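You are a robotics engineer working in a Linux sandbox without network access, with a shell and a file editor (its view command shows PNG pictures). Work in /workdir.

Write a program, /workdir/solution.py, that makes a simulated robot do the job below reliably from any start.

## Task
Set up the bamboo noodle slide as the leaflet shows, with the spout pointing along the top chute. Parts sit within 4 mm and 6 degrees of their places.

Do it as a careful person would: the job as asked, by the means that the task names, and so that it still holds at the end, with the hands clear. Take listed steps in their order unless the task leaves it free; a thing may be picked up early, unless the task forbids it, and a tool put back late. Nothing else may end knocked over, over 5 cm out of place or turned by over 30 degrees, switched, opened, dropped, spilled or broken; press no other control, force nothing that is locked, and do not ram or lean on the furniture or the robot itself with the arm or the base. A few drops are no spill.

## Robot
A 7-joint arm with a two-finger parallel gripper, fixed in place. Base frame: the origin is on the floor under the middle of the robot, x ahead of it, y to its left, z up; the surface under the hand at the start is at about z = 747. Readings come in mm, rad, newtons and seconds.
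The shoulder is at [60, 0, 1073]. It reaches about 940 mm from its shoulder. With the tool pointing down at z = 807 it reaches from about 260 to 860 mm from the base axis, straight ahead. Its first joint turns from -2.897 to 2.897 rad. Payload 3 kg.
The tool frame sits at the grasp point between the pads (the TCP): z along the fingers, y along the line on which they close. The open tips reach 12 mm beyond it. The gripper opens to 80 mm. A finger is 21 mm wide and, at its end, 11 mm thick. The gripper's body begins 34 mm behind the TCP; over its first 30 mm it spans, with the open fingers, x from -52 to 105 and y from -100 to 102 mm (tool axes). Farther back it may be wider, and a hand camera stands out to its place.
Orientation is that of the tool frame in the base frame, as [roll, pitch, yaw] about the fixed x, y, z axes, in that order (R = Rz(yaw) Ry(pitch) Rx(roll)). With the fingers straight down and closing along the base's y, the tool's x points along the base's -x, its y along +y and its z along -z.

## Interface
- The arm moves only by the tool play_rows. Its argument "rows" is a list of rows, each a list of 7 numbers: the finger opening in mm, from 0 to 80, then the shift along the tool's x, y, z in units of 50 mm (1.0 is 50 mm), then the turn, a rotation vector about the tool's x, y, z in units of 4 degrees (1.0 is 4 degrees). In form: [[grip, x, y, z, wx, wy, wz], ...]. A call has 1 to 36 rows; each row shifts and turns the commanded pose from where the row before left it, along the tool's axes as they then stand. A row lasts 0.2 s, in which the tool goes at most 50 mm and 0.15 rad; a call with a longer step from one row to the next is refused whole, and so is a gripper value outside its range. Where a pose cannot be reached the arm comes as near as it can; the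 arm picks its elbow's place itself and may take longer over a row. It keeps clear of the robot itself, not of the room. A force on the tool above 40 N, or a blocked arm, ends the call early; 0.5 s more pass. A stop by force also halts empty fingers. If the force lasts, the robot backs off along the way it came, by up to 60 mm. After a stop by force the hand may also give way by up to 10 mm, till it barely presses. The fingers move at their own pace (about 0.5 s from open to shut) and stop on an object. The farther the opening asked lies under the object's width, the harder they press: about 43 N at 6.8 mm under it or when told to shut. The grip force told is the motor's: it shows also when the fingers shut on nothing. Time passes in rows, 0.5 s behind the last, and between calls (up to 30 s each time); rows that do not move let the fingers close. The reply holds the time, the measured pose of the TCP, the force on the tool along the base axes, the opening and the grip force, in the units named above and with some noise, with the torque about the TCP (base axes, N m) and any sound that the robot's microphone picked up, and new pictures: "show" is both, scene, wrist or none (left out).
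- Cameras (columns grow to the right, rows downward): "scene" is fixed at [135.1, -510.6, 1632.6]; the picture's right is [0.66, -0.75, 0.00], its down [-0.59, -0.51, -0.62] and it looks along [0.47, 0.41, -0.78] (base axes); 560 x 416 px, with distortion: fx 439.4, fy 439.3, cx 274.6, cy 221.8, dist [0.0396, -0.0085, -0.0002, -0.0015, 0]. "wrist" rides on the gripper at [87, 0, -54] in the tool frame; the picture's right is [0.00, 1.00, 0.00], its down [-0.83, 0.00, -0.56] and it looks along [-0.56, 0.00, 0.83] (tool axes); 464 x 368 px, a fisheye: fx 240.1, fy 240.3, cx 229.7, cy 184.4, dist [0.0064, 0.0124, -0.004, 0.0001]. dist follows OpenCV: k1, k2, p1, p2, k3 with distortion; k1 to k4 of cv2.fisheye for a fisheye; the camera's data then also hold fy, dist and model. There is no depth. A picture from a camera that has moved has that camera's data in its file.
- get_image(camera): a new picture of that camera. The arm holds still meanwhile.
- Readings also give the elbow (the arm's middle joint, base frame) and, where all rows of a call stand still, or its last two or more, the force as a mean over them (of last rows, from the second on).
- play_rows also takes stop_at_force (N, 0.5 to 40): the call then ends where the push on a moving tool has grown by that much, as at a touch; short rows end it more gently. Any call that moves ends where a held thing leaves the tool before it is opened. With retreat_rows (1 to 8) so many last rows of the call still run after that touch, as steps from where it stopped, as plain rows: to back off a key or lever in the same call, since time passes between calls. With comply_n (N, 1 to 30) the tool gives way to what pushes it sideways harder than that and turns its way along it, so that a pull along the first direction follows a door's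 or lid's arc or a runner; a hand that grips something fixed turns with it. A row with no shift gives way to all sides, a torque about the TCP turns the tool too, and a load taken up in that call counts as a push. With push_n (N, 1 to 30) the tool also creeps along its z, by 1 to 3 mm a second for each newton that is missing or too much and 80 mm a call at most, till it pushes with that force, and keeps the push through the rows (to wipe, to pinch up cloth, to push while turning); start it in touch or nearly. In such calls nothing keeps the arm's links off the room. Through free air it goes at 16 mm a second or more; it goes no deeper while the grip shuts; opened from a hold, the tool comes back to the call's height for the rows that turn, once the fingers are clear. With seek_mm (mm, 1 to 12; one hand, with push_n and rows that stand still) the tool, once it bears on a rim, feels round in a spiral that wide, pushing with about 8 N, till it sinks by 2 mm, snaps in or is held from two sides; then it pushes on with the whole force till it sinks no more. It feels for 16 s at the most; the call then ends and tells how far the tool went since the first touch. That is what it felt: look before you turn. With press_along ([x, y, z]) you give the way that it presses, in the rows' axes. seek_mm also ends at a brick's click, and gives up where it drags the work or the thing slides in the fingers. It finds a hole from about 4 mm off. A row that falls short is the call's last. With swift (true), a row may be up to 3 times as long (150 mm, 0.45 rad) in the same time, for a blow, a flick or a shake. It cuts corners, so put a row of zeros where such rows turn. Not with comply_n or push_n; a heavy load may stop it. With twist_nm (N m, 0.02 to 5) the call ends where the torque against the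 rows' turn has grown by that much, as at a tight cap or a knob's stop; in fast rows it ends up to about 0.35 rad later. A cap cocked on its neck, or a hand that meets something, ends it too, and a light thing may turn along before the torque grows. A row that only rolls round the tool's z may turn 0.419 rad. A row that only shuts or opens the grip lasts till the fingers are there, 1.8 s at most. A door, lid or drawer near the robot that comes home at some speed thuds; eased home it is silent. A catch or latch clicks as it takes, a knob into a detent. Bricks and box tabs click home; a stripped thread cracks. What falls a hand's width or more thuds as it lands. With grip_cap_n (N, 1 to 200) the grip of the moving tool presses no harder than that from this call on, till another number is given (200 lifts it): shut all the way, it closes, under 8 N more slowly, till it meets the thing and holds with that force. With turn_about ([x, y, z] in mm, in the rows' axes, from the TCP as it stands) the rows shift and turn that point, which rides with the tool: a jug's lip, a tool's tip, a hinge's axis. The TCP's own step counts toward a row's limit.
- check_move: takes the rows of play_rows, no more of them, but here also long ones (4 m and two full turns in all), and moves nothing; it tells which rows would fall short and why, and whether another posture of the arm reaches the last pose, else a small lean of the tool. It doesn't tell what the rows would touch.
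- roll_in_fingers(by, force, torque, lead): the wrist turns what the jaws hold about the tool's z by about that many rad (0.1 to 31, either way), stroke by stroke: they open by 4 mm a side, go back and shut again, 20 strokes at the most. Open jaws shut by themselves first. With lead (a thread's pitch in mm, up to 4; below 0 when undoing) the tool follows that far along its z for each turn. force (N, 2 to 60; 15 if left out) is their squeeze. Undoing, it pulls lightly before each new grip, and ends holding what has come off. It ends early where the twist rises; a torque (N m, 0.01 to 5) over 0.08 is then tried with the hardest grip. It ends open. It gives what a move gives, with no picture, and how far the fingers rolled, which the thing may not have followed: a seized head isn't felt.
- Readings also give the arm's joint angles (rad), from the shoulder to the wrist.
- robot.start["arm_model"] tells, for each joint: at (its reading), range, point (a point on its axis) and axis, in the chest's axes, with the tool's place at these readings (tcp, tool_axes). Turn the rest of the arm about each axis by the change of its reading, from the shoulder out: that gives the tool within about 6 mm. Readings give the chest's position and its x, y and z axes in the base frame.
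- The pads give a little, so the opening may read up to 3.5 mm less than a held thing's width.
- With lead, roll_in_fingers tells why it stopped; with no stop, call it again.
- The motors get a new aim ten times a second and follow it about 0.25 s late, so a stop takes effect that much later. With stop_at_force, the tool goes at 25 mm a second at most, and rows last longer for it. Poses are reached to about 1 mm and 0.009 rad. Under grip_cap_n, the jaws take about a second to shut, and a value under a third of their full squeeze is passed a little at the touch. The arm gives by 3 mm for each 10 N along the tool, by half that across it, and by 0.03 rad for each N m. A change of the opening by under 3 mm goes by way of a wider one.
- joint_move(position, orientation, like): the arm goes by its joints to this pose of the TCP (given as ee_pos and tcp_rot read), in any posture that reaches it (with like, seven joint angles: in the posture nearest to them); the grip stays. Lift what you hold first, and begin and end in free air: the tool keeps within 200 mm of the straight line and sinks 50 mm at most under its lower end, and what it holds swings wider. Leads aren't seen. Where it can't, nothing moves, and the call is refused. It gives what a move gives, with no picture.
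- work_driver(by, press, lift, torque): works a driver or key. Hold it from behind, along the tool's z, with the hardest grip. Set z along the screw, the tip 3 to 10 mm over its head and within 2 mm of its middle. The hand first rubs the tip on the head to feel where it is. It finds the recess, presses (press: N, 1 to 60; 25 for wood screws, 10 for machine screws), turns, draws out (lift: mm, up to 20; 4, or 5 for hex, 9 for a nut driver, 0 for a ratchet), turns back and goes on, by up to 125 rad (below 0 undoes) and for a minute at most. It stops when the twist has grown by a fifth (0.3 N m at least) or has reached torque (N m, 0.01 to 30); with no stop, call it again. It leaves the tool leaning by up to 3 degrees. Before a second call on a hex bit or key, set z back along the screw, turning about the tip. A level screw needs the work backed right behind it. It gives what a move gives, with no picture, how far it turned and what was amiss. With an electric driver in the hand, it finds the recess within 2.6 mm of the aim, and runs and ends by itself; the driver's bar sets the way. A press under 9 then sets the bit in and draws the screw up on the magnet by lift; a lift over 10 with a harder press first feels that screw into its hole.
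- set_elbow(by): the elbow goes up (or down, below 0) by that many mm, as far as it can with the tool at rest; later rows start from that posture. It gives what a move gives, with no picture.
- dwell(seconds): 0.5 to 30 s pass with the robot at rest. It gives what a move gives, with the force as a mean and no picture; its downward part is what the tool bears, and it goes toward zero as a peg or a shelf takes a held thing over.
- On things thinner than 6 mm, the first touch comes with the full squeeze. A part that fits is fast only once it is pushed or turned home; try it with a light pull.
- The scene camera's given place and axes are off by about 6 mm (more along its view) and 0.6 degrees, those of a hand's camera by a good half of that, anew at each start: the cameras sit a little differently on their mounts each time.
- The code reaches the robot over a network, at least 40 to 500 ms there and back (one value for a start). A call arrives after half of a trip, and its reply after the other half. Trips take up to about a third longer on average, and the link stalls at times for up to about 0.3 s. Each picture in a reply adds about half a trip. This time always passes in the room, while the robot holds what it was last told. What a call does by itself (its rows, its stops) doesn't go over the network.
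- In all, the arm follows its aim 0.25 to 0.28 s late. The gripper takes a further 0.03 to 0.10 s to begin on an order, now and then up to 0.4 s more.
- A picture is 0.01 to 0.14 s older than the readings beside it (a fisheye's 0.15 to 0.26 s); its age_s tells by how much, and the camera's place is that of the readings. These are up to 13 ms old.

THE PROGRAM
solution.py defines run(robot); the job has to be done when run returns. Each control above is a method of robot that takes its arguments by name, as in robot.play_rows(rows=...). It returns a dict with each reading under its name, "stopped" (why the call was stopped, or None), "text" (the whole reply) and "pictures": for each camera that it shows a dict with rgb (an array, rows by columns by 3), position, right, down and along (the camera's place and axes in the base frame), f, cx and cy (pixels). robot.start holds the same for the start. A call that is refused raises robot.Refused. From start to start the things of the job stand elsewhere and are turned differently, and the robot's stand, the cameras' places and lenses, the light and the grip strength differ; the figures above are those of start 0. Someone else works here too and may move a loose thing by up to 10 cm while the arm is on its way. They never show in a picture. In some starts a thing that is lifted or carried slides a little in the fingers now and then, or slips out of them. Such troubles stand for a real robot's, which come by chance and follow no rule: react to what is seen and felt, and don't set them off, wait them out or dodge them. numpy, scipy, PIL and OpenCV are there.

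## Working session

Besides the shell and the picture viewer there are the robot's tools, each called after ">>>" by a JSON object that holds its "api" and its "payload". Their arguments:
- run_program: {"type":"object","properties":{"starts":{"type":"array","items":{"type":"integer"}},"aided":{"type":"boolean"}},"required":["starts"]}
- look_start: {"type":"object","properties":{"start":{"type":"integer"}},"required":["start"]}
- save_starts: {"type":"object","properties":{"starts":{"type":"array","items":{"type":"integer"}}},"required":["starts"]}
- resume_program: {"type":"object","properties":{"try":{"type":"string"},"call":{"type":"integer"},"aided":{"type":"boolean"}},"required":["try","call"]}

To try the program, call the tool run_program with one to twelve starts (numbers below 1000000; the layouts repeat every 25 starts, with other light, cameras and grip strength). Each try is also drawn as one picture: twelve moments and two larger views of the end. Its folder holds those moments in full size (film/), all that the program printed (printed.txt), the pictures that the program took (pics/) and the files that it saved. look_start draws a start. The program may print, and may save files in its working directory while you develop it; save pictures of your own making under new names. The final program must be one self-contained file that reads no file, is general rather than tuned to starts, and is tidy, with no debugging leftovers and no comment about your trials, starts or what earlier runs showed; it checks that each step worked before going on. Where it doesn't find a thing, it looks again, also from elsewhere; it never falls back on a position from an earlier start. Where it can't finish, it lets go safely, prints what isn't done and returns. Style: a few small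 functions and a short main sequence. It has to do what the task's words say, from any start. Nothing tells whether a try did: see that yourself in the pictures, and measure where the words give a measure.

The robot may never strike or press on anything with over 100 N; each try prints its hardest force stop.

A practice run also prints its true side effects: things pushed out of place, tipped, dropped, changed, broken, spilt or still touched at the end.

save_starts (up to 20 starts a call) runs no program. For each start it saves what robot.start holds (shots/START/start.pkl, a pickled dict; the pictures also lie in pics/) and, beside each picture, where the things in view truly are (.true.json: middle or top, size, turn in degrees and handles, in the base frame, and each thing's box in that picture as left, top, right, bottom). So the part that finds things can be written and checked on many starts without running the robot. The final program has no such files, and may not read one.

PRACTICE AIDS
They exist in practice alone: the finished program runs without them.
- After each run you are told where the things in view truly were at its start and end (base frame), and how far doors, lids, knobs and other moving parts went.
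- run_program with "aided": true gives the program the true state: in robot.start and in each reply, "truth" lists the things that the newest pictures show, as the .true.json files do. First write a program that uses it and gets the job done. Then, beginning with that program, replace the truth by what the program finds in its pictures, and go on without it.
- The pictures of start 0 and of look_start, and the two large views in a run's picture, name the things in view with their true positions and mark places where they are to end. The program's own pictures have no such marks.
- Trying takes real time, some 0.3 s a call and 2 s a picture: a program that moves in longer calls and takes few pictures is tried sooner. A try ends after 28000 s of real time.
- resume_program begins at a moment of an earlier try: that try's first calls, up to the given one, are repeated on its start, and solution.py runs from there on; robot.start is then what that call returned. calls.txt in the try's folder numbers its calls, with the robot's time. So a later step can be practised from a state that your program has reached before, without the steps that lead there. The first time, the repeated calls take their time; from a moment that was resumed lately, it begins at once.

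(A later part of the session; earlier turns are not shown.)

```bash
cd /workdir; cat src/a_model.py src/b_view.py
```

```text
"""Sets up the bamboo noodle slide in the leaflet's order.

Parts are found by fitting their outlines to the hand camera's pictures. Each is gripped where the
hand has room, measured in the fingers, fed into its place by touch and looked at again.
Lengths are in mm, angles in rad, and a pose is a 4 x 4 matrix in the base frame.
"""
from collections import Counter, namedtuple
from contextlib import suppress
from dataclasses import dataclass
from functools import cache
from itertools import chain as one_after_another, islice, product

import cv2
import numpy as np
from numpy.linalg import inv, norm
from scipy.spatial import KDTree
from scipy.spatial.transform import Rotation

# ---------------------------------------------------------------- geometry

UP = np.array([0.0, 0.0, 1.0])
DEG = np.pi / 180


def pose(at=(0, 0, 0), yaw=0.0, pitch=0.0, roll=0.0):
    T = np.eye(4)
    T[:3, :3] = Rotation.from_euler("xyz", [roll, pitch, yaw]).as_matrix()
    T[:3, 3] = at
    return T


def twist(six):
    """The pose made of a shift and a rotation vector."""
    T = pose(six[:3])
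    T[:3, :3] = Rotation.from_rotvec(six[3:]).as_matrix()
    return T


def untwist(T):
    return np.r_[T[:3, 3], Rotation.from_matrix(T[:3, :3]).as_rotvec()]


def shifted(T, by):
    out = T.copy()
    out[..., :3, 3] += by
    return out


def apply(T, points):
    return np.asarray(points, float) @ T[:3, :3].T + T[:3, 3]


def unit(v):
    return v / (norm(v, axis=-1, keepdims=True) + 1e-9)


def heading(T):
    return np.arctan2(T[1, 0], T[0, 0])


def wrap(angle):
    return (angle + np.pi) % (2 * np.pi) - np.pi


def dot(a, b):
    return (a * b).sum(axis=-1)


def angle_between(a, b):
    return np.arccos(np.clip(dot(unit(a), unit(b)), -1, 1))


def spaced(lo, hi, step):
    """Middles of equal cells that fill a range."""
    n = max(1, round((hi - lo) / step))
    return lo + (np.arange(n) + 0.5) * (hi - lo) / n


# A solid is a box, cut down to the space between two cylinders about its own z axis.
Solid = namedtuple("Solid", "T lo hi outer inner wall cap")
NO_LIMIT = 1e4


def box(lo, hi, colour=None, T=np.eye(4)):
    return Solid(T, np.array(lo, float), np.array(hi, float), NO_LIMIT, 0.0, colour, colour)


def tube(outer, inner, z0, z1, wall=None, cap=None, T=np.eye(4), cut=NO_LIMIT):
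    lo, hi = [-min(cut, outer), -outer, z0], [outer, outer, z1]
    return Solid(T, np.array(lo, float), np.array(hi, float), outer, inner, wall, cap)


def placed(solids, T):
    return [s._replace(T=T @ s.T) for s in solids]


def distance(solids, points):
    """Distance of each point from the nearest solid, below zero inside one."""
    best = np.full(len(points), np.inf)
    for s in solids:
        p = s.T[:3, :3].T @ (points - s.T[:3, 3]).T
        d = np.maximum(s.lo[:, None] - p, p - s.hi[:, None])
        if s.outer < NO_LIMIT:
            r = np.hypot(p[0], p[1])
            d[0] = np.maximum(d[0], np.maximum(r - s.outer, s.inner - r) if s.inner else r - s.outer)
            d[1] = -NO_LIMIT
        best = np.minimum(best, norm(np.maximum(d, 0), axis=0) + np.minimum(d.max(axis=0), 0))
    return best


def hidden(solids, eye, points):
    """Which points have a solid between them and the eye."""
    length = norm(points - eye, axis=1)
    rays = (points - eye) / length[:, None]
    covered = np.zeros(len(points), bool)
    for s in solids:
        o, d = (eye - s.T[:3, 3]) @ s.T[:3, :3], s.T[:3, :3].T @ rays.T + 1e-9
        a, b = (s.lo - o)[:, None] / d, (s.hi - o)[:, None] / d
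        t0, t1 = np.maximum(np.minimum(a, b).max(axis=0), 0), np.minimum(np.maximum(a, b).min(axis=0), length - 1)
        if (t1 <= t0).all():
            continue
        flat = d[0] ** 2 + d[1] ** 2
        middle = -(o[:2] @ d[:2]) / flat
        miss = o[:2] @ o[:2] - flat * middle ** 2
        halves = [np.sqrt(np.maximum(r * r - miss, 0) / flat) for r in (s.outer - 0.4, s.inner)]
        chords = [np.maximum(np.minimum(t1, middle + h) - np.maximum(t0, middle - h), 0) for h in halves]
        covered |= chords[0] - chords[1] > 0.5
    return covered


# ---------------------------------------------------------------- the things

# Colours as log(green / red), log(blue / green), both taken against the board's, with their
# spreads, and whether such a face may also end where it gets darker, or lighter.
PINE, CREAM, GREEN, STRAW, CEDAR, PEG, PAPER, GLOSS, WALNUT = range(9)
COLOURS = np.array([[0.00, 0.00, 0.11, 0.16, 1, 0],
                    [0.05, -0.06, 0.10, 0.20, 1, 0],
                    [0.25, -0.58, 0.15, 0.32, 0, 0],
                    [-0.06, -0.30, 0.08, 0.17, 1, 0],
                    [-0.18, -0.12, 0.14, 0.18, 1, 0],
                    [-0.07, -0.08, 0.11, 0.20, 1, 0],
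                    [0.09, 0.16, 0.07, 0.12, 1, 0],
                    [0.27, -0.38, 0.14, 0.45, 1, 1],
                    [-0.15, -0.03, 0.08, 0.14, 1, 1]])


def ring_rows(radius, z, inward, normal, colour, step, centre=(0, 0)):
    """Outline rows along a circle; the two directions are given as (outward, upward) parts."""
    a = spaced(0, 2 * np.pi, min(step / radius, 0.4))
    out = np.c_[np.cos(a), np.sin(a), 0 * a]
    return np.c_[out * radius + [*centre, z], out * inward[0] + UP * inward[1],
                 out * normal[0] + UP * normal[1], 0 * a + colour]


def face_rows(s, axis, side, colour, step):
    """Outline rows along the four borders of one face of a box."""
    rows, axes, ends = [], np.eye(3), {-1: s.lo, 1: s.hi}
    for across, end in product({0, 1, 2} - {axis}, (-1, 1)):
        along = 3 - axis - across
        for t in spaced(s.lo[along], s.hi[along], step):
            p = axes[axis] * ends[side] + axes[across] * ends[end] + axes[along] * t
            rows.append(np.r_[p, -end * axes[across], side * axes[axis], colour])
    return np.array(rows)


def outline(s, step):
    """A solid's sharp borders: point, direction into the face, the face's normal, its colour."""
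    rows = [np.zeros((0, 10))]
    if s.outer == NO_LIMIT and s.cap is not None:
        rows.append(face_rows(s, 2, 1, s.cap, step))
    elif s.outer < NO_LIMIT:
        for z, side in ((s.lo[2], -1), (s.hi[2], 1)):
            if s.wall is not None:
                rows.append(ring_rows(s.outer, z, (0, -side), (1, 0), s.wall, step))
            for radius, way in ((s.outer, -1), (s.inner, 1)):
                if radius and s.cap is not None:
                    rows.append(ring_rows(radius, z, (way, 0), (0, side), s.cap, step))
    return kept_rows(s, np.vstack(rows))


def kept_rows(s, rows):
    """Those of a solid's own rows that its cut leaves, in the frame that it stands in."""
    return turned_rows(s.T, rows[rows[:, 0] >= s.lo[0] - 1e-6])


def turned_rows(T, rows):
    R = T[:3, :3].T
    return np.hstack([apply(T, rows[:, :3]), rows[:, 3:6] @ R, rows[:, 6:9] @ R, rows[:, 9:]])


def flanks(s, eye, step):
    """Outline rows along the two lines where a round wall turns away from the eye."""
    e = apply(inv(s.T), eye)
    away = norm(e[:2])
    if s.wall is None or away - s.outer < 0.2 * max(e[2] - s.hi[2], s.lo[2] - e[2], 1):
        return np.zeros((0, 10))
    zs = spaced(s.lo[2], s.hi[2], step)
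    side = np.repeat([-1, 1], len(zs))
    a = np.arctan2(e[1], e[0]) + side * np.arccos(s.outer / away)
    x, y, o = np.cos(a), np.sin(a), 0 * a
    rows = np.transpose([x * s.outer, y * s.outer, np.tile(zs, 2), -x, -y, o, side * y, -side * x, o, o + s.wall])
    return kept_rows(s, rows)


def skin(s, step):
    """Points spread over a solid's outside."""
    lines = [np.linspace(a, b, int((b - a) / step) + 2) for a, b in zip(s.lo, s.hi)]
    if s.outer == NO_LIMIT:
        p = np.array(list(product(*lines)))
        return apply(s.T, p[((p == s.lo) | (p == s.hi)).any(axis=1)])
    a = np.linspace(0, 2 * np.pi, 4 * int(s.outer * 1.6 / step + 2), endpoint=False)
    rings = [(s.outer, z) for z in lines[2]] + [(s.inner, s.hi[2])] * bool(s.inner)
    p = np.vstack([np.c_[r * np.cos(a), r * np.sin(a), 0 * a + z] for r, z in rings])
    return apply(s.T, p[p[:, 0] >= s.lo[0] - 1e-6])


class Shape:
    """A kind of thing. Its origin is the middle of its foot and its z points up."""

    def __init__(self, name, solids, step=3.0, coarse=7.0, extra=()):
        self.name, self.solids, self.step = name, solids, step
        rows = np.vstack([outline(s, step) for s in solids] + list(extra))
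        self.rows = rows[distance(solids, rows[:, :3] + 0.5 * rows[:, 3:6] + 0.5 * rows[:, 6:9]) > 0]
        self.points = np.vstack([skin(s, coarse) for s in solids])
        self.height = self.points[:, 2].max()
        self.middle = UP * self.height / 2
        self.size = norm(self.points - self.middle, axis=1).max()


TABLE_Z, BOARD_THICK, BOARD_BEVEL = 747.0, 26.0, 1.4
POST_RADIUS, PEG_LENGTH = 13.0, 12.0
CHUTE_SLOPE, CHUTE_RIM = 3.45 * DEG, 52.5


def on_table(T):
    """The upright pose on the table with the same place and heading."""
    return pose((*T[:2, 3], TABLE_Z), heading(T))


def post_shape(name, height):
    shoulder = height - PEG_LENGTH
    node = np.arange(35, shoulder, 46)[-1]
    solids = [tube(POST_RADIUS, 0, 0, shoulder, GREEN, GLOSS),
              tube(5, 0, shoulder, height - 1, PEG), tube(4.4, 0, shoulder, height, None, PEG)]
    return Shape(name + " post", solids,
                 extra=[ring_rows(13.6, node + 0.7 * side, (0, side), (1, 0), GLOSS, 3) for side in (-1, 1)])


def cup_shape(name, height, *more):
    return Shape(name, [tube(24, 20, 0, height, GREEN, CREAM), tube(22, 0, -0.55, 5), *more])


def chute_shape(name, length, feet, cut=4):
    """Water runs along x, from the closed end to the open one."""
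    end, rim = length / 2, pose((1.4, 0, CHUTE_RIM), pitch=CHUTE_SLOPE)
    axis, closed_end = rim @ pose(-UP * cut, pitch=90 * DEG), pose(apply(rim, (-end, 0, 0)) - UP * cut, pitch=90 * DEG)
    arcs = [(axis, ring_rows(20, end, (0, -1), (-1, 0), CREAM, 3)),
            (axis, ring_rows(24, end, (-1, 0), (0, 1), CREAM, 3)),
            (closed_end, ring_rows(24.5, 0, (-1, 0), (0, -1), CREAM, 3))]
    extra = [turned_rows(T, rows[rows[:, 0] > 0]) for T, rows in arcs]
    walls = np.vstack([face_rows(box((-end, -24, -1), (end, 24, 0)), 1, side, GREEN, 4) for side in (-1, 1)])
    extra.append(turned_rows(rim, walls[walls[:, 5] < 0]))
    blocks = [box((x - 14, -25, 0), (x + 14, 25, 38 - x * CHUTE_SLOPE)) for x in (-feet, feet)]
    extra += [face_rows(block, *face, CEDAR, 4) for block in blocks for face in ((1, -1), (1, 1), (2, -1))]
    solids = [tube(24, 20, -end + 2, end, GREEN, T=axis, cut=cut), tube(20, 0, -end + 3, -end + 7, T=axis, cut=cut),
              box((-end, -24, -1), (end, -20, 0), CREAM, rim), box((-end, 20, -1), (end, 24, 0), CREAM, rim),
              box((-end + 3, -20, -1), (-end + 7, 20, 0), CREAM, rim)]
    return Shape(name, solids + blocks, step=4.0, extra=extra)


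TUB = Shape("tub", [tube(52, 47.2, 0, 50, None, CEDAR), tube(50, 0, 0, 6)])
SIEVE = Shape("sieve", [tube(56, 52, 28, 42, STRAW, STRAW), tube(44, 38, 14, 28), tube(37, 0, 0, 14)])
CUP = cup_shape("dipping cup", 55)
SPOUT_CUP = cup_shape("spout cup", 78, tube(5, 0, 24, 62, STRAW, STRAW, pose(UP * 32.5, pitch=97 * DEG)))
SHORTEST, SHORT, TALL, TALLEST = POSTS = [
    post_shape(*kind) for kind in (("shortest", 70), ("short", 116), ("tall", 162), ("tallest", 212))]
LONG_CHUTE, SHORT_CHUTE = CHUTES = chute_shape("long chute", 270, 60), chute_shape("short chute", 170, 40)
TURN_MATTERS = (*CHUTES, SPOUT_CUP)

TABLE = Shape("table", [box((-600, -350, -1), (600, 350, 0), WALNUT)], step=15.0, coarse=100.0)
HOLES = ([(-125, -55, 53), (-20, 3, 25), (60, 3, 25)]
         + [(x, y, 13.5) for x, y in ((-20, -70), (100, -70), (145, -15), (145, 65), (60, 75), (-60, 75), (-170, 75))])
BOARD = Shape("board", [box((-200, -120, 0), (200, 120, BOARD_THICK - BOARD_BEVEL), PINE)], step=8.0, coarse=10.0,
              extra=[ring_rows(r, BOARD_THICK - BOARD_BEVEL, (1, 0), (0, 1), PINE, 5.0, (x, y)) for x, y, r in HOLES])
HOLDER, HOLDER_FLOOR = Shape("holder", [box((-195, -24, 0), (195, 24, 20))], coarse=10.0), 4.0
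HOLDER_SLOTS = [pose((x, 0, HOLDER_FLOOR)) for x in range(-168, 169, 56)]
LEAFLET_LEAN, LEAFLET_SLANT = 28 * DEG, 297.0
LEAFLET = Shape("leaflet", [box((-210, 0, -2), (210, LEAFLET_SLANT, 0), PAPER, pose(roll=90 * DEG - LEAFLET_LEAN))],
                step=8.0, coarse=12.0)


def fingers(opening):
    """The two fingers in the tool frame, thicker towards their roots."""
    parts = []
    for side, (z0, z1, thick) in product((-1, 1), ((0, 12, 12), (-12, 0, 17), (-23, -12, 22), (-34, -23, 27))):
        y0, y1 = sorted((side * opening / 2, side * (opening / 2 + thick)))
        parts.append(box((-10.5, y0, z0), (10.5, y1, z1)))
    return parts


PALM_SEEN = box((-23, -102, -55), (23, 102, -36))
HAND = [box((-23, -102, -55), (23, 102, -34)), box((-32, -102, -105), (32, 102, -55)), box((-53, -18, -92), (-20, 18, -45)),
        box((72, -14, -80), (108, 14, -40)), box((20, -6, -105), (90, 6, -60)),
        box((-44, -92, -150), (44, 92, -105)), tube(52, 0, -290, -105)]

# The leaflet's steps: the part, its place on the board, its height over the sockets' floor and its turn.
SOCKET_FLOOR = 8.0
STEPS = [(shape, pose((x, y, SOCKET_FLOOR + z), turn * DEG)) for shape, x, y, z, turn in (
    (TUB, -125, -55, 0, 0), (SIEVE, -125, -55, 22, 0), (CUP, -20, 3, 0, 0), (CUP, 60, 3, 0, 0),
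    (SHORTEST, -20, -70, 0, 0), (SHORTEST, 100, -70, 0, 0), (SHORT, 145, -15, 0, 0), (SHORT, 145, 65, 0, 0),
    (TALL, 60, 75, 0, 0), (TALL, -60, 75, 0, 0), (TALLEST, -170, 75, 0, 0),
    (LONG_CHUTE, 40, -70, 58, 180), (SHORT_CHUTE, 145, 25, 104, -90), (LONG_CHUTE, 0, 75, 150, 0),
    (SPOUT_CUP, -170, 75, 200, 0))]


# ---------------------------------------------------------------- pictures

@dataclass(eq=False)
class Thing:
    shape: Shape
    T: np.ndarray
    moves: int = 0
    failed_holds: tuple = ()

    def solids(self):
        return placed(self.shape.solids, self.T)

    def points(self):
        return apply(self.T, self.shape.points)

    def middle(self):
        return apply(self.T, self.shape.middle)


def lies(part):
    return part.T[2, 2] < 0.7


class Camera:
    """What is learnt about one camera: the error of its mount and the board's colour in it."""

    def __init__(self):
        self.mount, self.tint = np.eye(4), np.array([-0.11, -0.25], np.float32)


def tool_pose(reading):
    roll, pitch, yaw = reading["tcp_rot"]
    return pose(reading["ee_pos"], yaw, pitch, roll)


class View:
    """One picture, with the hand as it stood then."""

    def __init__(self, reading, name, camera):
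        self.lens, self.camera, self.tool = reading["pictures"][name], camera, tool_pose(reading)
        self.given = pose(self.lens["position"])
        self.given[:3, :3] = Rotation.from_matrix(
            np.transpose([self.lens[k] for k in ("right", "down", "along")])).as_matrix()
        self.rgb = cv2.GaussianBlur(self.lens["rgb"].astype(np.float32), (0, 0), 0.6)
        self.fisheye = self.lens["model"] == "fisheye"
        self.hand = placed(fingers(reading["gripper_width"]) + ([PALM_SEEN] if self.fisheye else HAND), self.tool)

    @property
    def T(self):
        return self.given @ self.camera.mount

    def project(self, points):
        T, lens, k = self.T, self.lens, self.lens["dist"]
        x, y, z = np.moveaxis((points - T[:3, 3]) @ T[:3, :3], -1, 0)
        if self.fisheye:
            r = np.hypot(x, y) + 1e-9
            a = np.arctan2(r, z)
            scale = a * np.polyval([k[3], k[2], k[1], k[0], 1], a * a) / r
            u, v = x * scale, y * scale
        else:
            x, y = (np.clip(c / np.maximum(z, 1), -1.2, 1.2) for c in (x, y))
            r = x * x + y * y
            scale = np.polyval([k[4], k[1], k[0], 1], r) + 2 * (k[2] * y + k[3] * x)
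            u, v = x * scale + k[3] * r, y * scale + k[2] * r
        return np.stack([u * lens["f"] + lens["cx"], v * lens["fy"] + lens["cy"]], -1)

    def inside(self, uv):
        half = np.array(self.rgb.shape[1::-1]) / 2
        framed = (np.abs(uv - half) < half - 4).all(axis=-1)
        return framed & (norm(uv - half, axis=-1) < 245) if self.fisheye else framed

    def sees(self, points, solids=()):
        seen = self.inside(self.project(points))
        seen[seen] = ~hidden([*self.hand, *solids], self.T[:3, 3], points[seen])
        return seen

    def sample(self, uv):
        """Colours at a two-dimensional array of picture points."""
        return cv2.remap(self.rgb, uv.astype(np.float32), None, cv2.INTER_LINEAR, borderMode=cv2.BORDER_REPLICATE)

    def likeness(self, rgb, colour):
        """How well colours suit the given kind, from 0 to 1. A burnt-out channel may be brighter than it reads."""
        c = COLOURS[colour]
        off = chroma(rgb) - self.camera.tint - c[..., :2]
        off = (off - np.clip(off, 0, 0.22 * (rgb[..., :2] > 245))) / c[..., 2:4]
        return np.exp(-0.5 * (off ** 2).sum(axis=-1) ** 2 / 2)


def chroma(rgb):
    return np.diff(np.log(rgb + 4), axis=-1)


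def rows_of(thing, eye):
    """A thing's outline as it faces the eye. A standing chute shades its lower parts, so only its rim counts."""
    rows = turned_rows(thing.T, thing.shape.rows)
    sights = eye - rows[:, :3]
    rows = rows[dot(unit(sights), rows[:, 6:9]) > np.clip(norm(sights, axis=1) / 1200, 0.07, 0.2)]
    rows = np.vstack([rows] + [flanks(s, eye, thing.shape.step) for s in thing.solids() if s.outer < NO_LIMIT])
    return rows[rows[:, 9] == CREAM] if thing.shape in CHUTES and not lies(thing) else rows


def visible_rows(thing, view, solids):
    rows = rows_of(thing, view.T[:3, 3])
    return rows[view.sees(rows[:, :3], thing.solids() + solids)]


def find_edges(view, rows, reach):
    """Looks across the outline for each row's edge, up to reach (mm) away.

    Gives how far off it lies (px), how clear it is, and how that offset follows the point (px / mm).
    """
    p, inward, colour = rows[:, :3], rows[:, 3:6], rows[:, 9].astype(int)[:, None]
    uv = view.project(p)
    slopes = np.stack([view.project(p + 0.1 * e) - uv for e in np.eye(3)], -1) / 0.1
    across = unit(np.einsum("nij,nj->ni", slopes, np.cross(inward, rows[:, 6:9]))[:, ::-1] * [1, -1])
    follow = np.einsum("ni,nij->nj", across, slopes)
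    outward = -np.sign((follow * inward).sum(axis=1))[:, None]
    across, follow = across * outward, follow * outward
    spread = np.clip(reach * norm(follow, axis=1), 1.5, 30)[:, None]
    steps = np.arange(-np.ceil(spread.max()) - 2.5, np.ceil(spread.max()) + 2.6, 0.5)
    line = view.sample(uv[:, None] + across[:, None] * steps[:, None])
    change = norm(line[:, 4:-2] - line[:, 2:-4], axis=2)
    before, peak, after = change[:, :-2], change[:, 1:-1], change[:, 2:]
    own, other, steps = line[:, 1:-7], line[:, 7:-1], steps[4:-4]
    light, dark = own.mean(axis=2) + 10, other.mean(axis=2) + 10
    shade = np.maximum(COLOURS[colour, 4] * (1 - dark / light), COLOURS[colour, 5] * (1 - light / dark))
    differs = np.maximum(1 - view.likeness(other, colour), np.minimum(8 * shade, 1))
    clear = np.tanh(12 * peak / (light + dark + 60)) * view.likeness(own, colour) * differs
    clear *= (peak >= before) & (peak > after) & (np.abs(steps) <= spread)
    pick = np.arange(len(p)), (clear * np.exp(-(steps / spread) ** 2)).argmax(axis=1)
    fine = 0.25 * (after - before)[pick] / np.maximum((2 * peak - before - after)[pick], 1e-6)
    return steps[pick[1]] + np.clip(fine, -0.25, 0.25), clear[pick], follow


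def edge_terms(thing, view, solids, reach):
    """The outline's points, their offsets, weights and slopes, and how well each is borne out."""
    rows = visible_rows(thing, view, solids)
    if not len(rows):
        return rows, np.zeros(0), np.zeros(0), np.zeros((0, 3)), np.zeros(0)
    offset, clear, follow = find_edges(view, rows, reach)
    slack = np.maximum(0.4 * reach * norm(follow, axis=1), 0.6)
    weight = clear / (1 + (offset / slack) ** 2)
    near = np.abs(offset) < np.maximum(1.2, 0.9 * norm(follow, axis=1))
    return rows, offset, weight, follow, near * np.minimum(2 * clear, 1)


def slopes_about(T, rows, follow):
    """How the offsets follow a twist of the frame T."""
    R = T[:3, :3]
    return np.c_[follow @ R, np.cross(rows[:, :3] - T[:3, 3], follow) @ R]


def solids_near(things, spot, radius):
    return [s for t in things if norm(t.middle() - spot) < radius + t.shape.size for s in t.solids()]


def support(thing, rows, borne):
    """The share of an outline that the pictures bear out; each colour counts, and each end of a chute."""
    own = turned_rows(inv(thing.T), rows)
    across = np.abs(np.cross(own[:, 3:6], own[:, 6:9])[:, 0]) < 0.5
    kinds = np.where(across & (thing.shape in CHUTES) & (rows[:, 9] != CEDAR), np.sign(own[:, 0]) - 2, rows[:, 9])
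    shares = [borne[kinds == kind].mean() + 0.02 for kind in np.unique(kinds)]
    weights = [np.sqrt((kinds == kind).sum()) * (3 if kind < 0 else 1) for kind in np.unique(kinds)]
    return float(np.exp(np.average(np.log(shares), weights=weights))) if len(rows) >= 12 else 0.0


ON_TABLE = np.array([30, 30, 0.01, 1e-4, 1e-4, 0.5])
UPRIGHT = np.array([3, 3, 1, 1e-4, 1e-4, 0.5])
STANDING = np.array([5, 5, 1, 0.004, 0.004, 0.02])
IN_HAND = np.array([2, 1.5, 2, 0.008, 0.02, 0.008])
LEANING = np.array([3, 3, 2, 0.03, 0.03, 0.1])
ROUGH = np.array([30, 30, 8, 0.015, 0.015, 0.5])
ANYHOW = np.array([30, 30, 5, 0.1, 0.1, 0.5])
Fit = namedtuple("Fit", "thing support count merit")
NO_FIT = Fit(None, 0.0, 0, 0.0)


def fit(thing, views, others=(), play=ON_TABLE, reaches=(8, 5, 3, 2, 1), pivot=None):
    """Moves a thing onto its edges. Play is how far it may be off along and about the pivot's axes."""
    pivot = pose(thing.middle()) if pivot is None else pivot
    solids, grip, state = solids_near(others, thing.middle(), 200), inv(pivot) @ thing.T, np.zeros(6)
    for reach in (*reaches, reaches[-1]):
        frame = pivot @ twist(state)
        guess = Thing(thing.shape, frame @ grip)
        rows, offset, weight, follow, borne = map(
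            np.concatenate, zip(*[edge_terms(guess, v, solids, reach) for v in views]))
        J = slopes_about(frame, rows, follow)
        step = np.linalg.solve(J.T * weight @ J + np.diag(play ** -2.0), J.T * weight @ offset - state / play ** 2)
        state = untwist(twist(state) @ twist(step))
    share = support(guess, rows, borne)
    return Fit(Thing(thing.shape, pivot @ twist(state) @ grip), share, len(rows), share * borne.sum())


def best_of(fits):
    return max(fits, key=lambda f: f.merit, default=NO_FIT)


def calibrate(board, views, others=(), reaches=(10, 7, 4, 2, 1.5, 1, 1), board_play=ON_TABLE):
    """Finds the board's place and the error of one camera's mount together."""
    camera, solids = views[0].camera, [s for t in others for s in t.solids()]
    play = np.r_[board_play, 3, 3, 3, 0.01, 0.01, 0.01]
    for reach in reaches:
        H = np.diag(play ** -2.0)
        g = -np.r_[np.zeros(6), untwist(camera.mount)] / play ** 2
        for view in views:
            rows, offset, weight, follow, _ = edge_terms(board, view, solids, reach)
            J = np.c_[slopes_about(board.T, rows, follow), -slopes_about(view.T, rows, follow)]
            H, g = H + J.T * weight @ J, g + J.T * weight @ offset
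        step = np.linalg.solve(H, g)
        board.T, camera.mount = board.T @ twist(step[:6]), camera.mount @ twist(step[6:])


def learn_tint(board, views):
    spots = apply(board.T, [(x, y, BOARD_THICK) for x in range(-120, 121, 20) for y in (42, 103)])
    colours = np.vstack([v.sample(v.project(spots)[None])[0][v.sees(spots)] for v in views])
    colours = colours[colours[:, 0] < 235]
    if len(colours) > 10:
        views[0].camera.tint = np.median(chroma(colours), axis=0)
```

```bash
cd /workdir; cat src/c_find.py
```

```text
# ---------------------------------------------------------------- finding things

CELL = 2.5


class Chart:
    """The pictures laid over a patch of the table, as colour borders at any height above it."""

    def __init__(self, views, T, half_x, half_y):
        self.views, self.T, self.layers, self.looks, self.found = views, T, {}, {}, {}
        xs, ys = np.arange(-half_x, half_x, CELL), np.arange(-half_y, half_y, CELL)
        self.cells = np.dstack([*np.meshgrid(xs, ys), np.zeros((len(ys), len(xs)))])
        self.masks = [self.free_pixels(view) for view in views]

    @staticmethod
    def free_pixels(view):
        mask = view.inside(np.dstack(np.meshgrid(*map(np.arange, view.rgb.shape[1::-1])))).astype(np.uint8)
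        for s in view.hand:
            for u, v in view.project(skin(s, 3)).astype(int).tolist():
                cv2.circle(mask, (u, v), 7 if view.fisheye else 3, 0, -1)
        return mask

    def look(self, index, colour):
        if (index, colour) not in self.looks:
            view = self.views[index]
            like, light = view.likeness(view.rgb, colour), view.rgb.mean(axis=2) + 10
            if COLOURS[colour, 4] > COLOURS[colour, 5]:
                like = like * np.clip(light / cv2.GaussianBlur(light, (0, 0), 9) - 0.4, 0, 1.2)
            self.looks[index, colour] = like.astype(np.float32)
        return self.looks[index, colour]

    def borders(self, height, colour):
        """The way in which a colour sets in at each cell, as an x and a y part."""
        if (height, colour) not in self.layers:
            total, count = 0, 0.5
            coarse = apply(self.T, self.cells + UP * height)[::2, ::2]
            for i, view in enumerate(self.views):
                uv = cv2.pyrUp(view.project(coarse).astype(np.float32), dstsize=self.cells.shape[1::-1])
                seen = cv2.remap(self.masks[i], uv, None, cv2.INTER_NEAREST)
                dy, dx = np.gradient(cv2.remap(self.look(i, colour), uv, None, cv2.INTER_LINEAR))
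                total, count = total + seen * np.array([dx, dy]) / (np.hypot(dx, dy) + 0.15), count + seen
            self.layers[height, colour] = [np.pad(part, 130).astype(np.float32) for part in total / count]
        return self.layers[height, colour]

    def scores(self, rows):
        h, w = self.cells.shape[:2]
        total = np.zeros((h, w), np.float32)
        for x, y, z, dx, dy, *_, colour in rows.tolist():
            i, j = 130 + round(y / CELL), 130 + round(x / CELL)
            for part, way in zip(self.borders(5 * round(z / 5), int(colour)), (dx, dy)):
                cv2.scaleAdd(part[i:i + h, j:j + w], way, total, total)
        return total / max(len(rows), 1)

    def guesses(self, shape, rest, yaw_step, number):
        """The likeliest poses of a shape that lies as the rest pose says."""
        key = shape, rest.tobytes()
        if key not in self.found:
            self.found[key] = self.peaks(shape, rest, yaw_step)
        return self.found[key][:number]

    def peaks(self, shape, rest, yaw_step):
        eye, thing = np.array([1.0, 0, 3000]), Thing(shape, rest)
        rows = rows_of(thing, eye)
        rows = rows[(rows[:, 8] > 0.3) & (rows[:, 2] < 230) & ~hidden(thing.solids(), eye, rows[:, :3])]
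        rows = rows[np.linspace(0, len(rows) - 1, min(len(rows), 120)).astype(int)]
        best, best_yaw = np.full(self.cells.shape[:2], -1, np.float32), np.zeros(self.cells.shape[:2])
        for yaw in np.arange(0, 360, yaw_step) * DEG:
            score = self.scores(turned_rows(pose(yaw=yaw), rows))
            best_yaw[score > best] = yaw
            best = np.maximum(best, score)
        peaks = np.argwhere((best == cv2.dilate(best, np.ones((9, 9)))) & (best > 0.4 * best.max()))
        peaks = sorted(map(tuple, peaks), key=lambda cell: -best[cell])[:40]
        return [Thing(shape, self.T @ pose(self.cells[cell], best_yaw[cell]) @ rest) for cell in peaks]


def find_board(view, around, half):
    """The board on the table. Its height and tilt are left free in the fit, as the camera may be off."""
    chart = Chart([view], pose((*around, TABLE_Z)), *half)
    fits = [fit(guess, [view], (), ROUGH, (12, 8, 5, 3, 2)) for guess in chart.guesses(BOARD, np.eye(4), 3, 5)]
    best = max(fits, key=lambda f: f.support, default=NO_FIT)
    return best._replace(thing=Thing(BOARD, on_table(best.thing.T))) if best.thing else best


def best_views(thing, views, others, number=3):
    """The pictures that show most of a thing, and from nearest."""
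    solids = solids_near(others, thing.middle(), 200)
    points = thing.points()[::max(1, len(thing.shape.points) // 40)]
    return sorted(views, key=lambda v: -v.sees(points, solids).mean() / norm(v.T[:3, 3] - thing.middle()))[:number]


def lookalikes(thing):
    """Poses, in its own frame, in which a thing can be mistaken for itself."""
    shape, flips = thing.shape, [np.eye(4)]
    if shape in CHUTES:
        pivots = [np.eye(4), pose(UP * CHUTE_RIM, pitch=CHUTE_SLOPE)][:1 + (thing.T[2, 2] < 0.99)]
        flips += [T @ pose(yaw=np.pi) @ inv(T) for T in pivots]
        return [pose((x, 0, 0)) @ T for x in (-14, -7, 0, 7, 14) for T in flips]
    if shape in (TUB, SIEVE):
        return [pose((x, y, 0)) for x, y in product((-5, 0, 5), repeat=2)]
    if lies(thing):
        flips.append(pose(UP * shape.height, roll=np.pi))
    if shape is SPOUT_CUP:
        return [T @ pose(yaw=yaw) for T in flips for yaw in np.arange(0, 360, 12) * DEG]
    return [pose(UP * z) @ T for T in flips for z in ((-12, -6, 0, 6, 12) if lies(thing) else [0])]


def settle(thing, views, others, play):
    """The best fit near a rough pose."""
    trials = [fit(Thing(thing.shape, thing.T @ T), views, others, play, (4, 2)) for T in lookalikes(thing)]
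    return fit(best_of(trials).thing, views, others, play, (3, 2, 1))


def overlaps(thing, others):
    """Whether a thing would share its space with one of the others."""
    points, near = thing.points()[::2], [t for t in others if norm(t.middle() - thing.middle()) < 400]
    return any((distance(t.solids(), points) < (-3 if t.shape is BOARD else 0)).mean() > 0.05 for t in near)


def plausible(seen, others):
    """Whether enough of a fitted thing is in sight, and it rests on something without piercing it."""
    points, near = seen.thing.points(), [t for t in others if norm(t.middle() - seen.thing.middle()) < 400]
    gaps = {t: distance(t.solids(), points).min() for t in near}
    rests_on_something = min([points[:, 2].min() - TABLE_Z, *gaps.values()]) < 6
    pierces = any(gap < -6 and t.shape not in (BOARD, HOLDER) for t, gap in gaps.items())
    return (seen.count > max(60, 1.2 * seen.thing.shape.size) and rests_on_something
            and not pierces and not overlaps(seen.thing, others))


def search(chart, shape, others, rests, play=ON_TABLE):
    """The likeliest thing of a shape that lies as one of the rest poses says and isn't one of the others."""
    guesses = []
    for rest in rests:
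        yaw_step = 360 if rest[2, 2] ** 2 > 0.999 and shape not in (LEAFLET, *CHUTES) else min(500 / shape.size, 12)
        guesses += islice((g for g in chart.guesses(shape, rest, yaw_step, 40) if not overlaps(g, others)), 4)
    fits = [fit(g, best_views(g, chart.views, others), others, play, (8, 5, 3, 2)) for g in guesses]
    fits = islice((f for f in sorted(fits, key=lambda f: -f.merit) if plausible(f, others)), 2 + len(rests) // 8)
    return best_of(settle(f.thing, best_views(f.thing, chart.views, others), others, play) for f in fits)
```

```bash
cd /workdir; cat src/d_plan.py
```

```text
# ---------------------------------------------------------------- where the hand can go

SHOULDER = np.array([60.0, 0.0, 1073.0])
UPPER_ARM, FOREARM, WRIST_BEHIND, WRIST_ASIDE = 326.6, 392.8, 214.0, 88.0
WRIST_AND_FOREARM = [tube(66, 0, -140, 65, T=pose(roll=90 * DEG)), box((-300, -70, -66), (0, 140, 66))]
DOWNWARD = np.diag([-1.0, 1, -1, 1])
AMPLE, OVER_LOW_THINGS = 30.0, TABLE_Z + 92


def hand_pose(at, yaw=0.0, lean=0.0, roll=0.0):
    """Fingers down and leaning towards the yaw's direction, with the camera on the opposite side."""
    return pose(at, yaw, -lean, roll) @ DOWNWARD


Posture = namedtuple("Posture", "stretch swivel roll wrist")


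def posture(Ts):
    """For tool poses, with the elbow up: the arm's stretch, the forearm's swivel, the hand's roll, the wrist's pose."""
    x, y, z, tcp = np.moveaxis(np.asarray(Ts)[..., :3, :], -1, 0)
    wrist = behind = tcp - WRIST_BEHIND * z - SHOULDER
    for _ in range(4):
        stretch = norm(wrist, axis=-1, keepdims=True)
        bend = np.arccos(np.minimum(1, (stretch ** 2 + FOREARM ** 2 - UPPER_ARM ** 2) / (2 * stretch * FOREARM)))
        rise, ahead = np.arcsin(wrist[..., 2:] / stretch) - bend, unit(wrist * [1, 1, 0])
        forearm, above = np.cos(rise) * ahead + np.sin(rise) * UP, np.cos(rise) * UP - np.sin(rise) * ahead
        out = unit(forearm - dot(forearm, z)[..., None] * z)
        wrist = behind - WRIST_ASIDE * out
    left, frames = np.cross(out, z), np.array(Ts)
    frames[..., :3, :] = np.stack([forearm, left, np.cross(forearm, left), wrist + SHOULDER], -1)
    roll = wrap(np.arctan2(dot(out, y), -dot(out, x)) + 45 * DEG) - 45 * DEG
    return Posture(norm(wrist, axis=-1), angle_between(frames[..., :3, 2], above), roll, frames)


def ease(Ts):
    """Room left to the arm's nearest limit, in degrees or the like."""
    stretch, swivel, roll, wrist = posture(Ts)
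    bend = angle_between(wrist[..., :3, 0], np.asarray(Ts)[..., :3, 2])
    return np.min([(719 - stretch) * 1.5, stretch - 250, 75 - swivel / DEG, 158 - abs(roll / DEG + 45), 2 * bend / DEG], axis=0)


def corners_of(solids):
    return np.vstack([apply(s.T, list(product(*zip(s.lo, s.hi)))) for s in solids])


def over_table(points, Ts):
    """For each pose, the height over the table of the lowest of the points that ride with it."""
    return (Ts[:, 2, :3] @ points.T).min(axis=1) + Ts[:, 2, 3] - TABLE_Z


def room(solids, points, Ts):
    """For each tool pose, the gap from solids that ride with the tool to the table and a cloud of points."""
    corners = corners_of(solids)
    lo, hi, near = corners.min(axis=0)[:, None] - AMPLE, corners.max(axis=0)[:, None] + AMPLE, []
    for T in Ts:
        p = T[:3, :3].T @ (points - T[:3, 3]).T
        near.append(p.T[((p > lo) & (p < hi)).all(axis=0)])
    gaps = np.split(distance(solids, np.vstack(near)), np.cumsum([len(p) for p in near])[:-1])
    return np.minimum([d.min(initial=AMPLE) for d in gaps], over_table(corners, np.array(Ts)))


def forearm_room(Ts, points):
    return room(WRIST_AND_FOREARM, points[points[:, 2] > OVER_LOW_THINGS - 20], posture(Ts).wrist)


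def hand_room(Ts, opening, points):
    """The fingers, which the camera sees, may pass closer than the hand; the forearm needs more room."""
    return np.min([3 * room(fingers(opening), points, Ts) + 2, room(HAND, points, Ts), forearm_room(Ts, points)], axis=0)


def shadows(things):
    """Points under the parts that stand on posts: nothing can be reached there from above."""
    raised = [t.points()[::3] for t in things if t.T[2, 3] > TABLE_Z + 50 and not lies(t)]
    return np.vstack([np.zeros((0, 3))] + [p - UP * down for p in raised for down in range(25, 200, 25)])


def cloud(things):
    points = np.vstack([t.points() for t in things] + [shadows(things)])
    return points[points[:, 2] > TABLE_Z - 5]


def polar(T):
    """Distance, bearing, height, and the hand's three angles with its turn counted as the wrist does."""
    x, y, z = T[:3, 3]
    roll, pitch, yaw = Rotation.from_matrix((T @ DOWNWARD)[:3, :3]).as_euler("xyz")
    bearing, wrist = np.arctan2(y, x), posture(T).roll
    return np.array([np.hypot(x, y), bearing, z, wrap(yaw - bearing + wrist) - wrist, -pitch, roll])


def from_polar(c):
    return hand_pose((c[0] * np.cos(c[1]), c[0] * np.sin(c[1]), c[2]), c[1] + c[3], c[4], c[5])


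def sweep(stops, step=35.0):
    """Poses through polar places, each within one row of the last."""
    poses = []
    for a, b in zip(stops, stops[1:]):
        d = b - a
        n = int(max(norm([d[0], d[1] * max(a[0], b[0]), d[2]]) / step, (abs(d[1] + d[3]) + norm(d[4:])) / 0.13)) + 1
        poses += [from_polar(a + d * (i + 1) / n) for i in range(n)]
    return poses


def raised(c, height):
    """A polar place lifted to a height, or as near to it as the arm gets."""
    places = [np.r_[c[:2], z, c[3:]] for z in np.linspace(c[2], max(height, c[2]), 12)]
    return places[int(np.cumprod(ease([from_polar(p) for p in places[1:]]) > 6).sum())]


def margin(extent, points):
    """How far inside the table's outline the outermost of the points lies."""
    return min(cv2.pointPolygonTest(extent, p, True) for p in points[:, :2].tolist())


def swings_out(extent, poses):
    """By how much a way comes nearer to the table's edge than is safe, or than its ends are."""
    spots = np.array(poses)[:, :3, 3]
    return 0 if extent is None else max(0, min(margin(extent, spots[[0, -1]]) - 10, 120) - margin(extent, spots))


def route(start, goal, solids, points, extent=None):
    """A way up and across to above the goal that keeps the solids clear and, given its outline, over the table."""
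    a, b, ways = polar(start), polar(goal), []
    hang = max(T[2, 3] - apply(T, corners_of(solids))[:, 2].min() for T in (start, goal))
    lowest = max(min(a[2], b[2]), OVER_LOW_THINGS + hang)
    for height, drawn_in in product(np.arange(lowest, 1300, 25), (None, 740, 670, 600)):
        stops = [raised(c, height) for c in (a, b)]
        if drawn_in:
            stops[1:1] = [np.r_[min(c[0], drawn_in), c[1], max(height, c[2]), c[3], 0, 0] for c in stops]
        across = sweep(stops, 15)
        gap = ease(across).min() > 3 and min(room(solids, points, across).min(), forearm_room(across, points).min())
        if gap > 5:
            ways.append((min(gap, 22) - swings_out(extent, across) / 5, [a, *stops]))
            if ways[-1][0] == 22:
                break
    return sweep(max(ways, key=lambda way: way[0])[1]) if ways else None


# A hold is the tool's pose in a part's frame, with the jaws' opening on the way in and the part's width.
Hold = namedtuple("Hold", "T opening width cost")
Stand = namedtuple("Stand", "merit gap tool")
NO_STAND = Stand(-np.inf, -99, None)
Plan = namedtuple("Plan", "part target hold pick place gap")
LEANS = np.array([0, 12, -12, 24, -24, 33, -33, 40, -40, 47, -47]) * DEG
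RIGHTING_LEANS = np.array([36, 40, 44, 48, 54]) * DEG
CROSSWISE_LEANS = np.array([0, 14, -14, 26, -26]) * DEG
# Where a chute's foot can be pinched clear of the trough (y, z), and the hand's slant from above (degrees).
FOOT_PINCHES = [(24, 18.5, 49.5), (21, 11, 66), (20, 10, 78), (19, 9, 90), (19, 8, 105),
                (20, 7, 128), (20, 7, 136), (19, 6, 144), (12, 5, 162), (5, 5, 180)]
FREE_SPINS = np.arange(0, 360, 10) * DEG
SPUN = np.array([pose(yaw=yaw) for yaw in FREE_SPINS])
IN_SIGHT = 90.0  # how far behind the fingers the camera sees a held chute's end


def feet_of(chute):
    return [(block.lo[0] + block.hi[0]) / 2 for block in chute.solids[-2:]]


def chute_grips(shape, rough):
    """Across the trough; rough grips, far out or tilted sideways between the feet, only do to set it down."""
    end, feet = shape.points[:, 0].max(), max(feet_of(shape))
    ways = [(x, 0) for x in (0, -25, 25, -50, 50, -72, 72) if abs(x) < end - 40 or rough]
    if rough:
        ways += product((0, -feet - 30, feet + 30), np.array([14, -14, 25, -25]) * DEG)
    return [(pose((x, 0, CHUTE_RIM - 3 - x * CHUTE_SLOPE), yaw, roll=tilt) @ pose(-UP * 9 * abs(tilt)), 48,
             abs(x) / 10 + 25 * abs(tilt) + 10 * (end + x * np.cos(yaw) > IN_SIGHT and not rough))
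            for (x, tilt), yaw in product(ways, (0, np.pi))]


def grips(shape, rough):
    """Where a standing part can be gripped, as (frame, width, cost); the jaws close along the frame's y."""
    top = shape.height
    if shape in (TUB, SIEVE):
        return [(pose((0, 49.6, 46) if shape is TUB else (0, 54, 45), yaw), 5, 0) for yaw in (0, np.pi)]
    if shape in CHUTES:
        return chute_grips(shape, rough)
    if shape in POSTS:
        return [(pose(UP * (top - 25)), 26, 0), (pose(UP * (top - 17)), 26, 3)]
    yaws = FREE_SPINS[::2] if shape is SPOUT_CUP else [np.pi]
    return [(pose(UP * (top - 10), yaw), 48, 6 * (np.cos(yaw) > 0.4)) for yaw in yaws]


def foot_grips(shape):
    """Grips on a fallen chute: on a foot from all round, to roll it over, or from foot to rim, to fetch it."""
    for x, side, yaw in product(feet_of(shape), (-1, 1), (0, np.pi)):
        for y, z, slant in FOOT_PINCHES:
            yield (pose((x, side * y, z), roll=-side * slant * DEG) @ pose(yaw=yaw + 90 * DEG), 28, abs(slant - 90) / 20), 0
        width = CHUTE_RIM - x * CHUTE_SLOPE
        for lean in CROSSWISE_LEANS:
            yield (pose((x, side * 19, width / 2), roll=-side * 90 * DEG) @ pose(yaw=yaw), width, 4), lean


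def fallen_grips(shape):
    """Grips on a fallen part with their leans: aslant at an end to right it, or crosswise to fetch it."""
    if shape in CHUTES:
        return foot_grips(shape)
    top, width = shape.height, 2 * shape.solids[0].outer
    if shape in POSTS:
        ends, off_axis = [pose(UP * (top - 22))], 6.5
    else:
        ends, off_axis = [pose(UP * (top - 10)), pose(UP * 10, pitch=np.pi)], 2
    ways = [(T @ pose(yaw=yaw) @ pose((-off_axis, 0, 0)), RIGHTING_LEANS, 0)
            for T, yaw in product(ends, FREE_SPINS[::3] if shape is SPOUT_CUP else [0])]
    ways += [(pose(UP * z, yaw, -90 * DEG) @ pose(UP * 4, turn), CROSSWISE_LEANS, 4 + abs(z - top / 2) / 15)
             for z, turn in product(spaced(4, top - 12 * (shape in POSTS) - 4, 22), (0, np.pi))
             for yaw in (FREE_SPINS[::3] if shape is SPOUT_CUP else [0])]
    return [((T, width, cost), lean) for T, leans, cost in ways for lean in leans]


def can_roll(shape):
    return shape in (*POSTS, CUP, SPOUT_CUP)


def has_fallen(part):
    return lies(part) and part.shape not in (TUB, SIEVE)


@cache
def holds(shape, fallen, rough):
    """The ways to hold a part, but for turns that leave the part as it is."""
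    ways, found = fallen_grips(shape) if fallen else product(grips(shape, rough), LEANS), []
    for ((frame, width, cost), lean), (spare, extra) in product(ways, ((22, 0), (10, 3))):
        T = frame @ hand_pose((0, 0, 0), 0, lean)
        own = apply(inv(T), shape.points)
        if distance(HAND, own).min() > 5 and not (fallen and distance(fingers(width + spare), own).min() < 1):
            found.append(Hold(T, width + spare, width, cost + extra + 14 * min(lean ** 2, 0.7)))
    return found


@cache
def hand_corners(opening):
    return corners_of(fingers(opening) + HAND)


def tools_for(T, shape, hold):
    """The tool poses for a hold on a part at T that point downward and stay above the table."""
    tools = T @ (SPUN[:1] if shape in TURN_MATTERS else SPUN) @ hold.T
    return tools[(tools[:, 2, 2] < -0.55) & (over_table(hand_corners(hold.opening), tools) > 0)]


def best_stand(T, shape, hold, points, lift):
    """The roomiest tool pose for a hold on a part at T; its merit is 0 at best."""
    tools = tools_for(T, shape, hold)
    slack = np.minimum(ease(tools), ease(shifted(tools, UP * lift))) if len(tools) else np.zeros(0)
    tools, slack = tools[slack > 14], slack[slack > 14]
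    if not len(tools):
        return NO_STAND
    gaps = hand_room(tools, hold.opening, points)
    merits = -np.maximum(18 - gaps, 0) ** 2 / 12 - 8 * np.exp(-slack / 20) - 0.3 * abs(posture(tools).roll)
    best = merits.argmax()
    return Stand(merits[best], gaps[best], tools[best]) if gaps[best] > 0 else NO_STAND


def lift_height(T, others):
    """How far a part at T has to rise to pass over its neighbours."""
    points = cloud([t for t in others if t.shape is not LEAFLET])
    return max(60, points[norm(points[:, :2] - T[:2, 3], axis=1) < 130, 2].max(initial=0) + 15 - T[2, 3])


def covered(T, shape, others):
    return distance(placed(shape.solids, T), shadows(others)).min(initial=1) < -1


def stands(T, shape, every, others):
    """Gives a function from a hold's number to its best stand on a part at T."""
    if covered(T, shape, others):
        return lambda i: NO_STAND
    points, lift = cloud(others), lift_height(T, others)
    near = points[norm(points[:, :2] - T[:2, 3], axis=1) < 330 + (points[:, 2] - TABLE_Z)]
    return cache(lambda i: best_stand(T, shape, every[i], near, lift))


def planner(part, others, rough=False):
    """Gives a function from a target to the best plan for taking a part there; with none, the gap is below zero."""
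    every = [hold._replace(cost=hold.cost + 4 * sum(np.allclose(hold.T, T) for T in part.failed_holds))
             for hold in holds(part.shape, has_fallen(part), rough)]
    every = sorted((hold for hold in every if len(tools_for(part.T, part.shape, hold))), key=lambda hold: hold.cost)
    pick = stands(part.T, part.shape, every, others)

    def plan(target):
        place, best, top = stands(target, part.shape, every, others), Plan(part, target, None, None, None, -99), -np.inf
        for i, hold in enumerate(every):
            if -hold.cost > top and len(tools_for(target, part.shape, hold)) and pick(i).merit - hold.cost > top:
                merit = pick(i).merit + place(i).merit - hold.cost
                if merit > top:
                    top, gap = merit, min(pick(i).gap, place(i).gap)
                    best = Plan(part, target, hold, pick(i).tool, place(i).tool, gap)
        return best

    return plan
```

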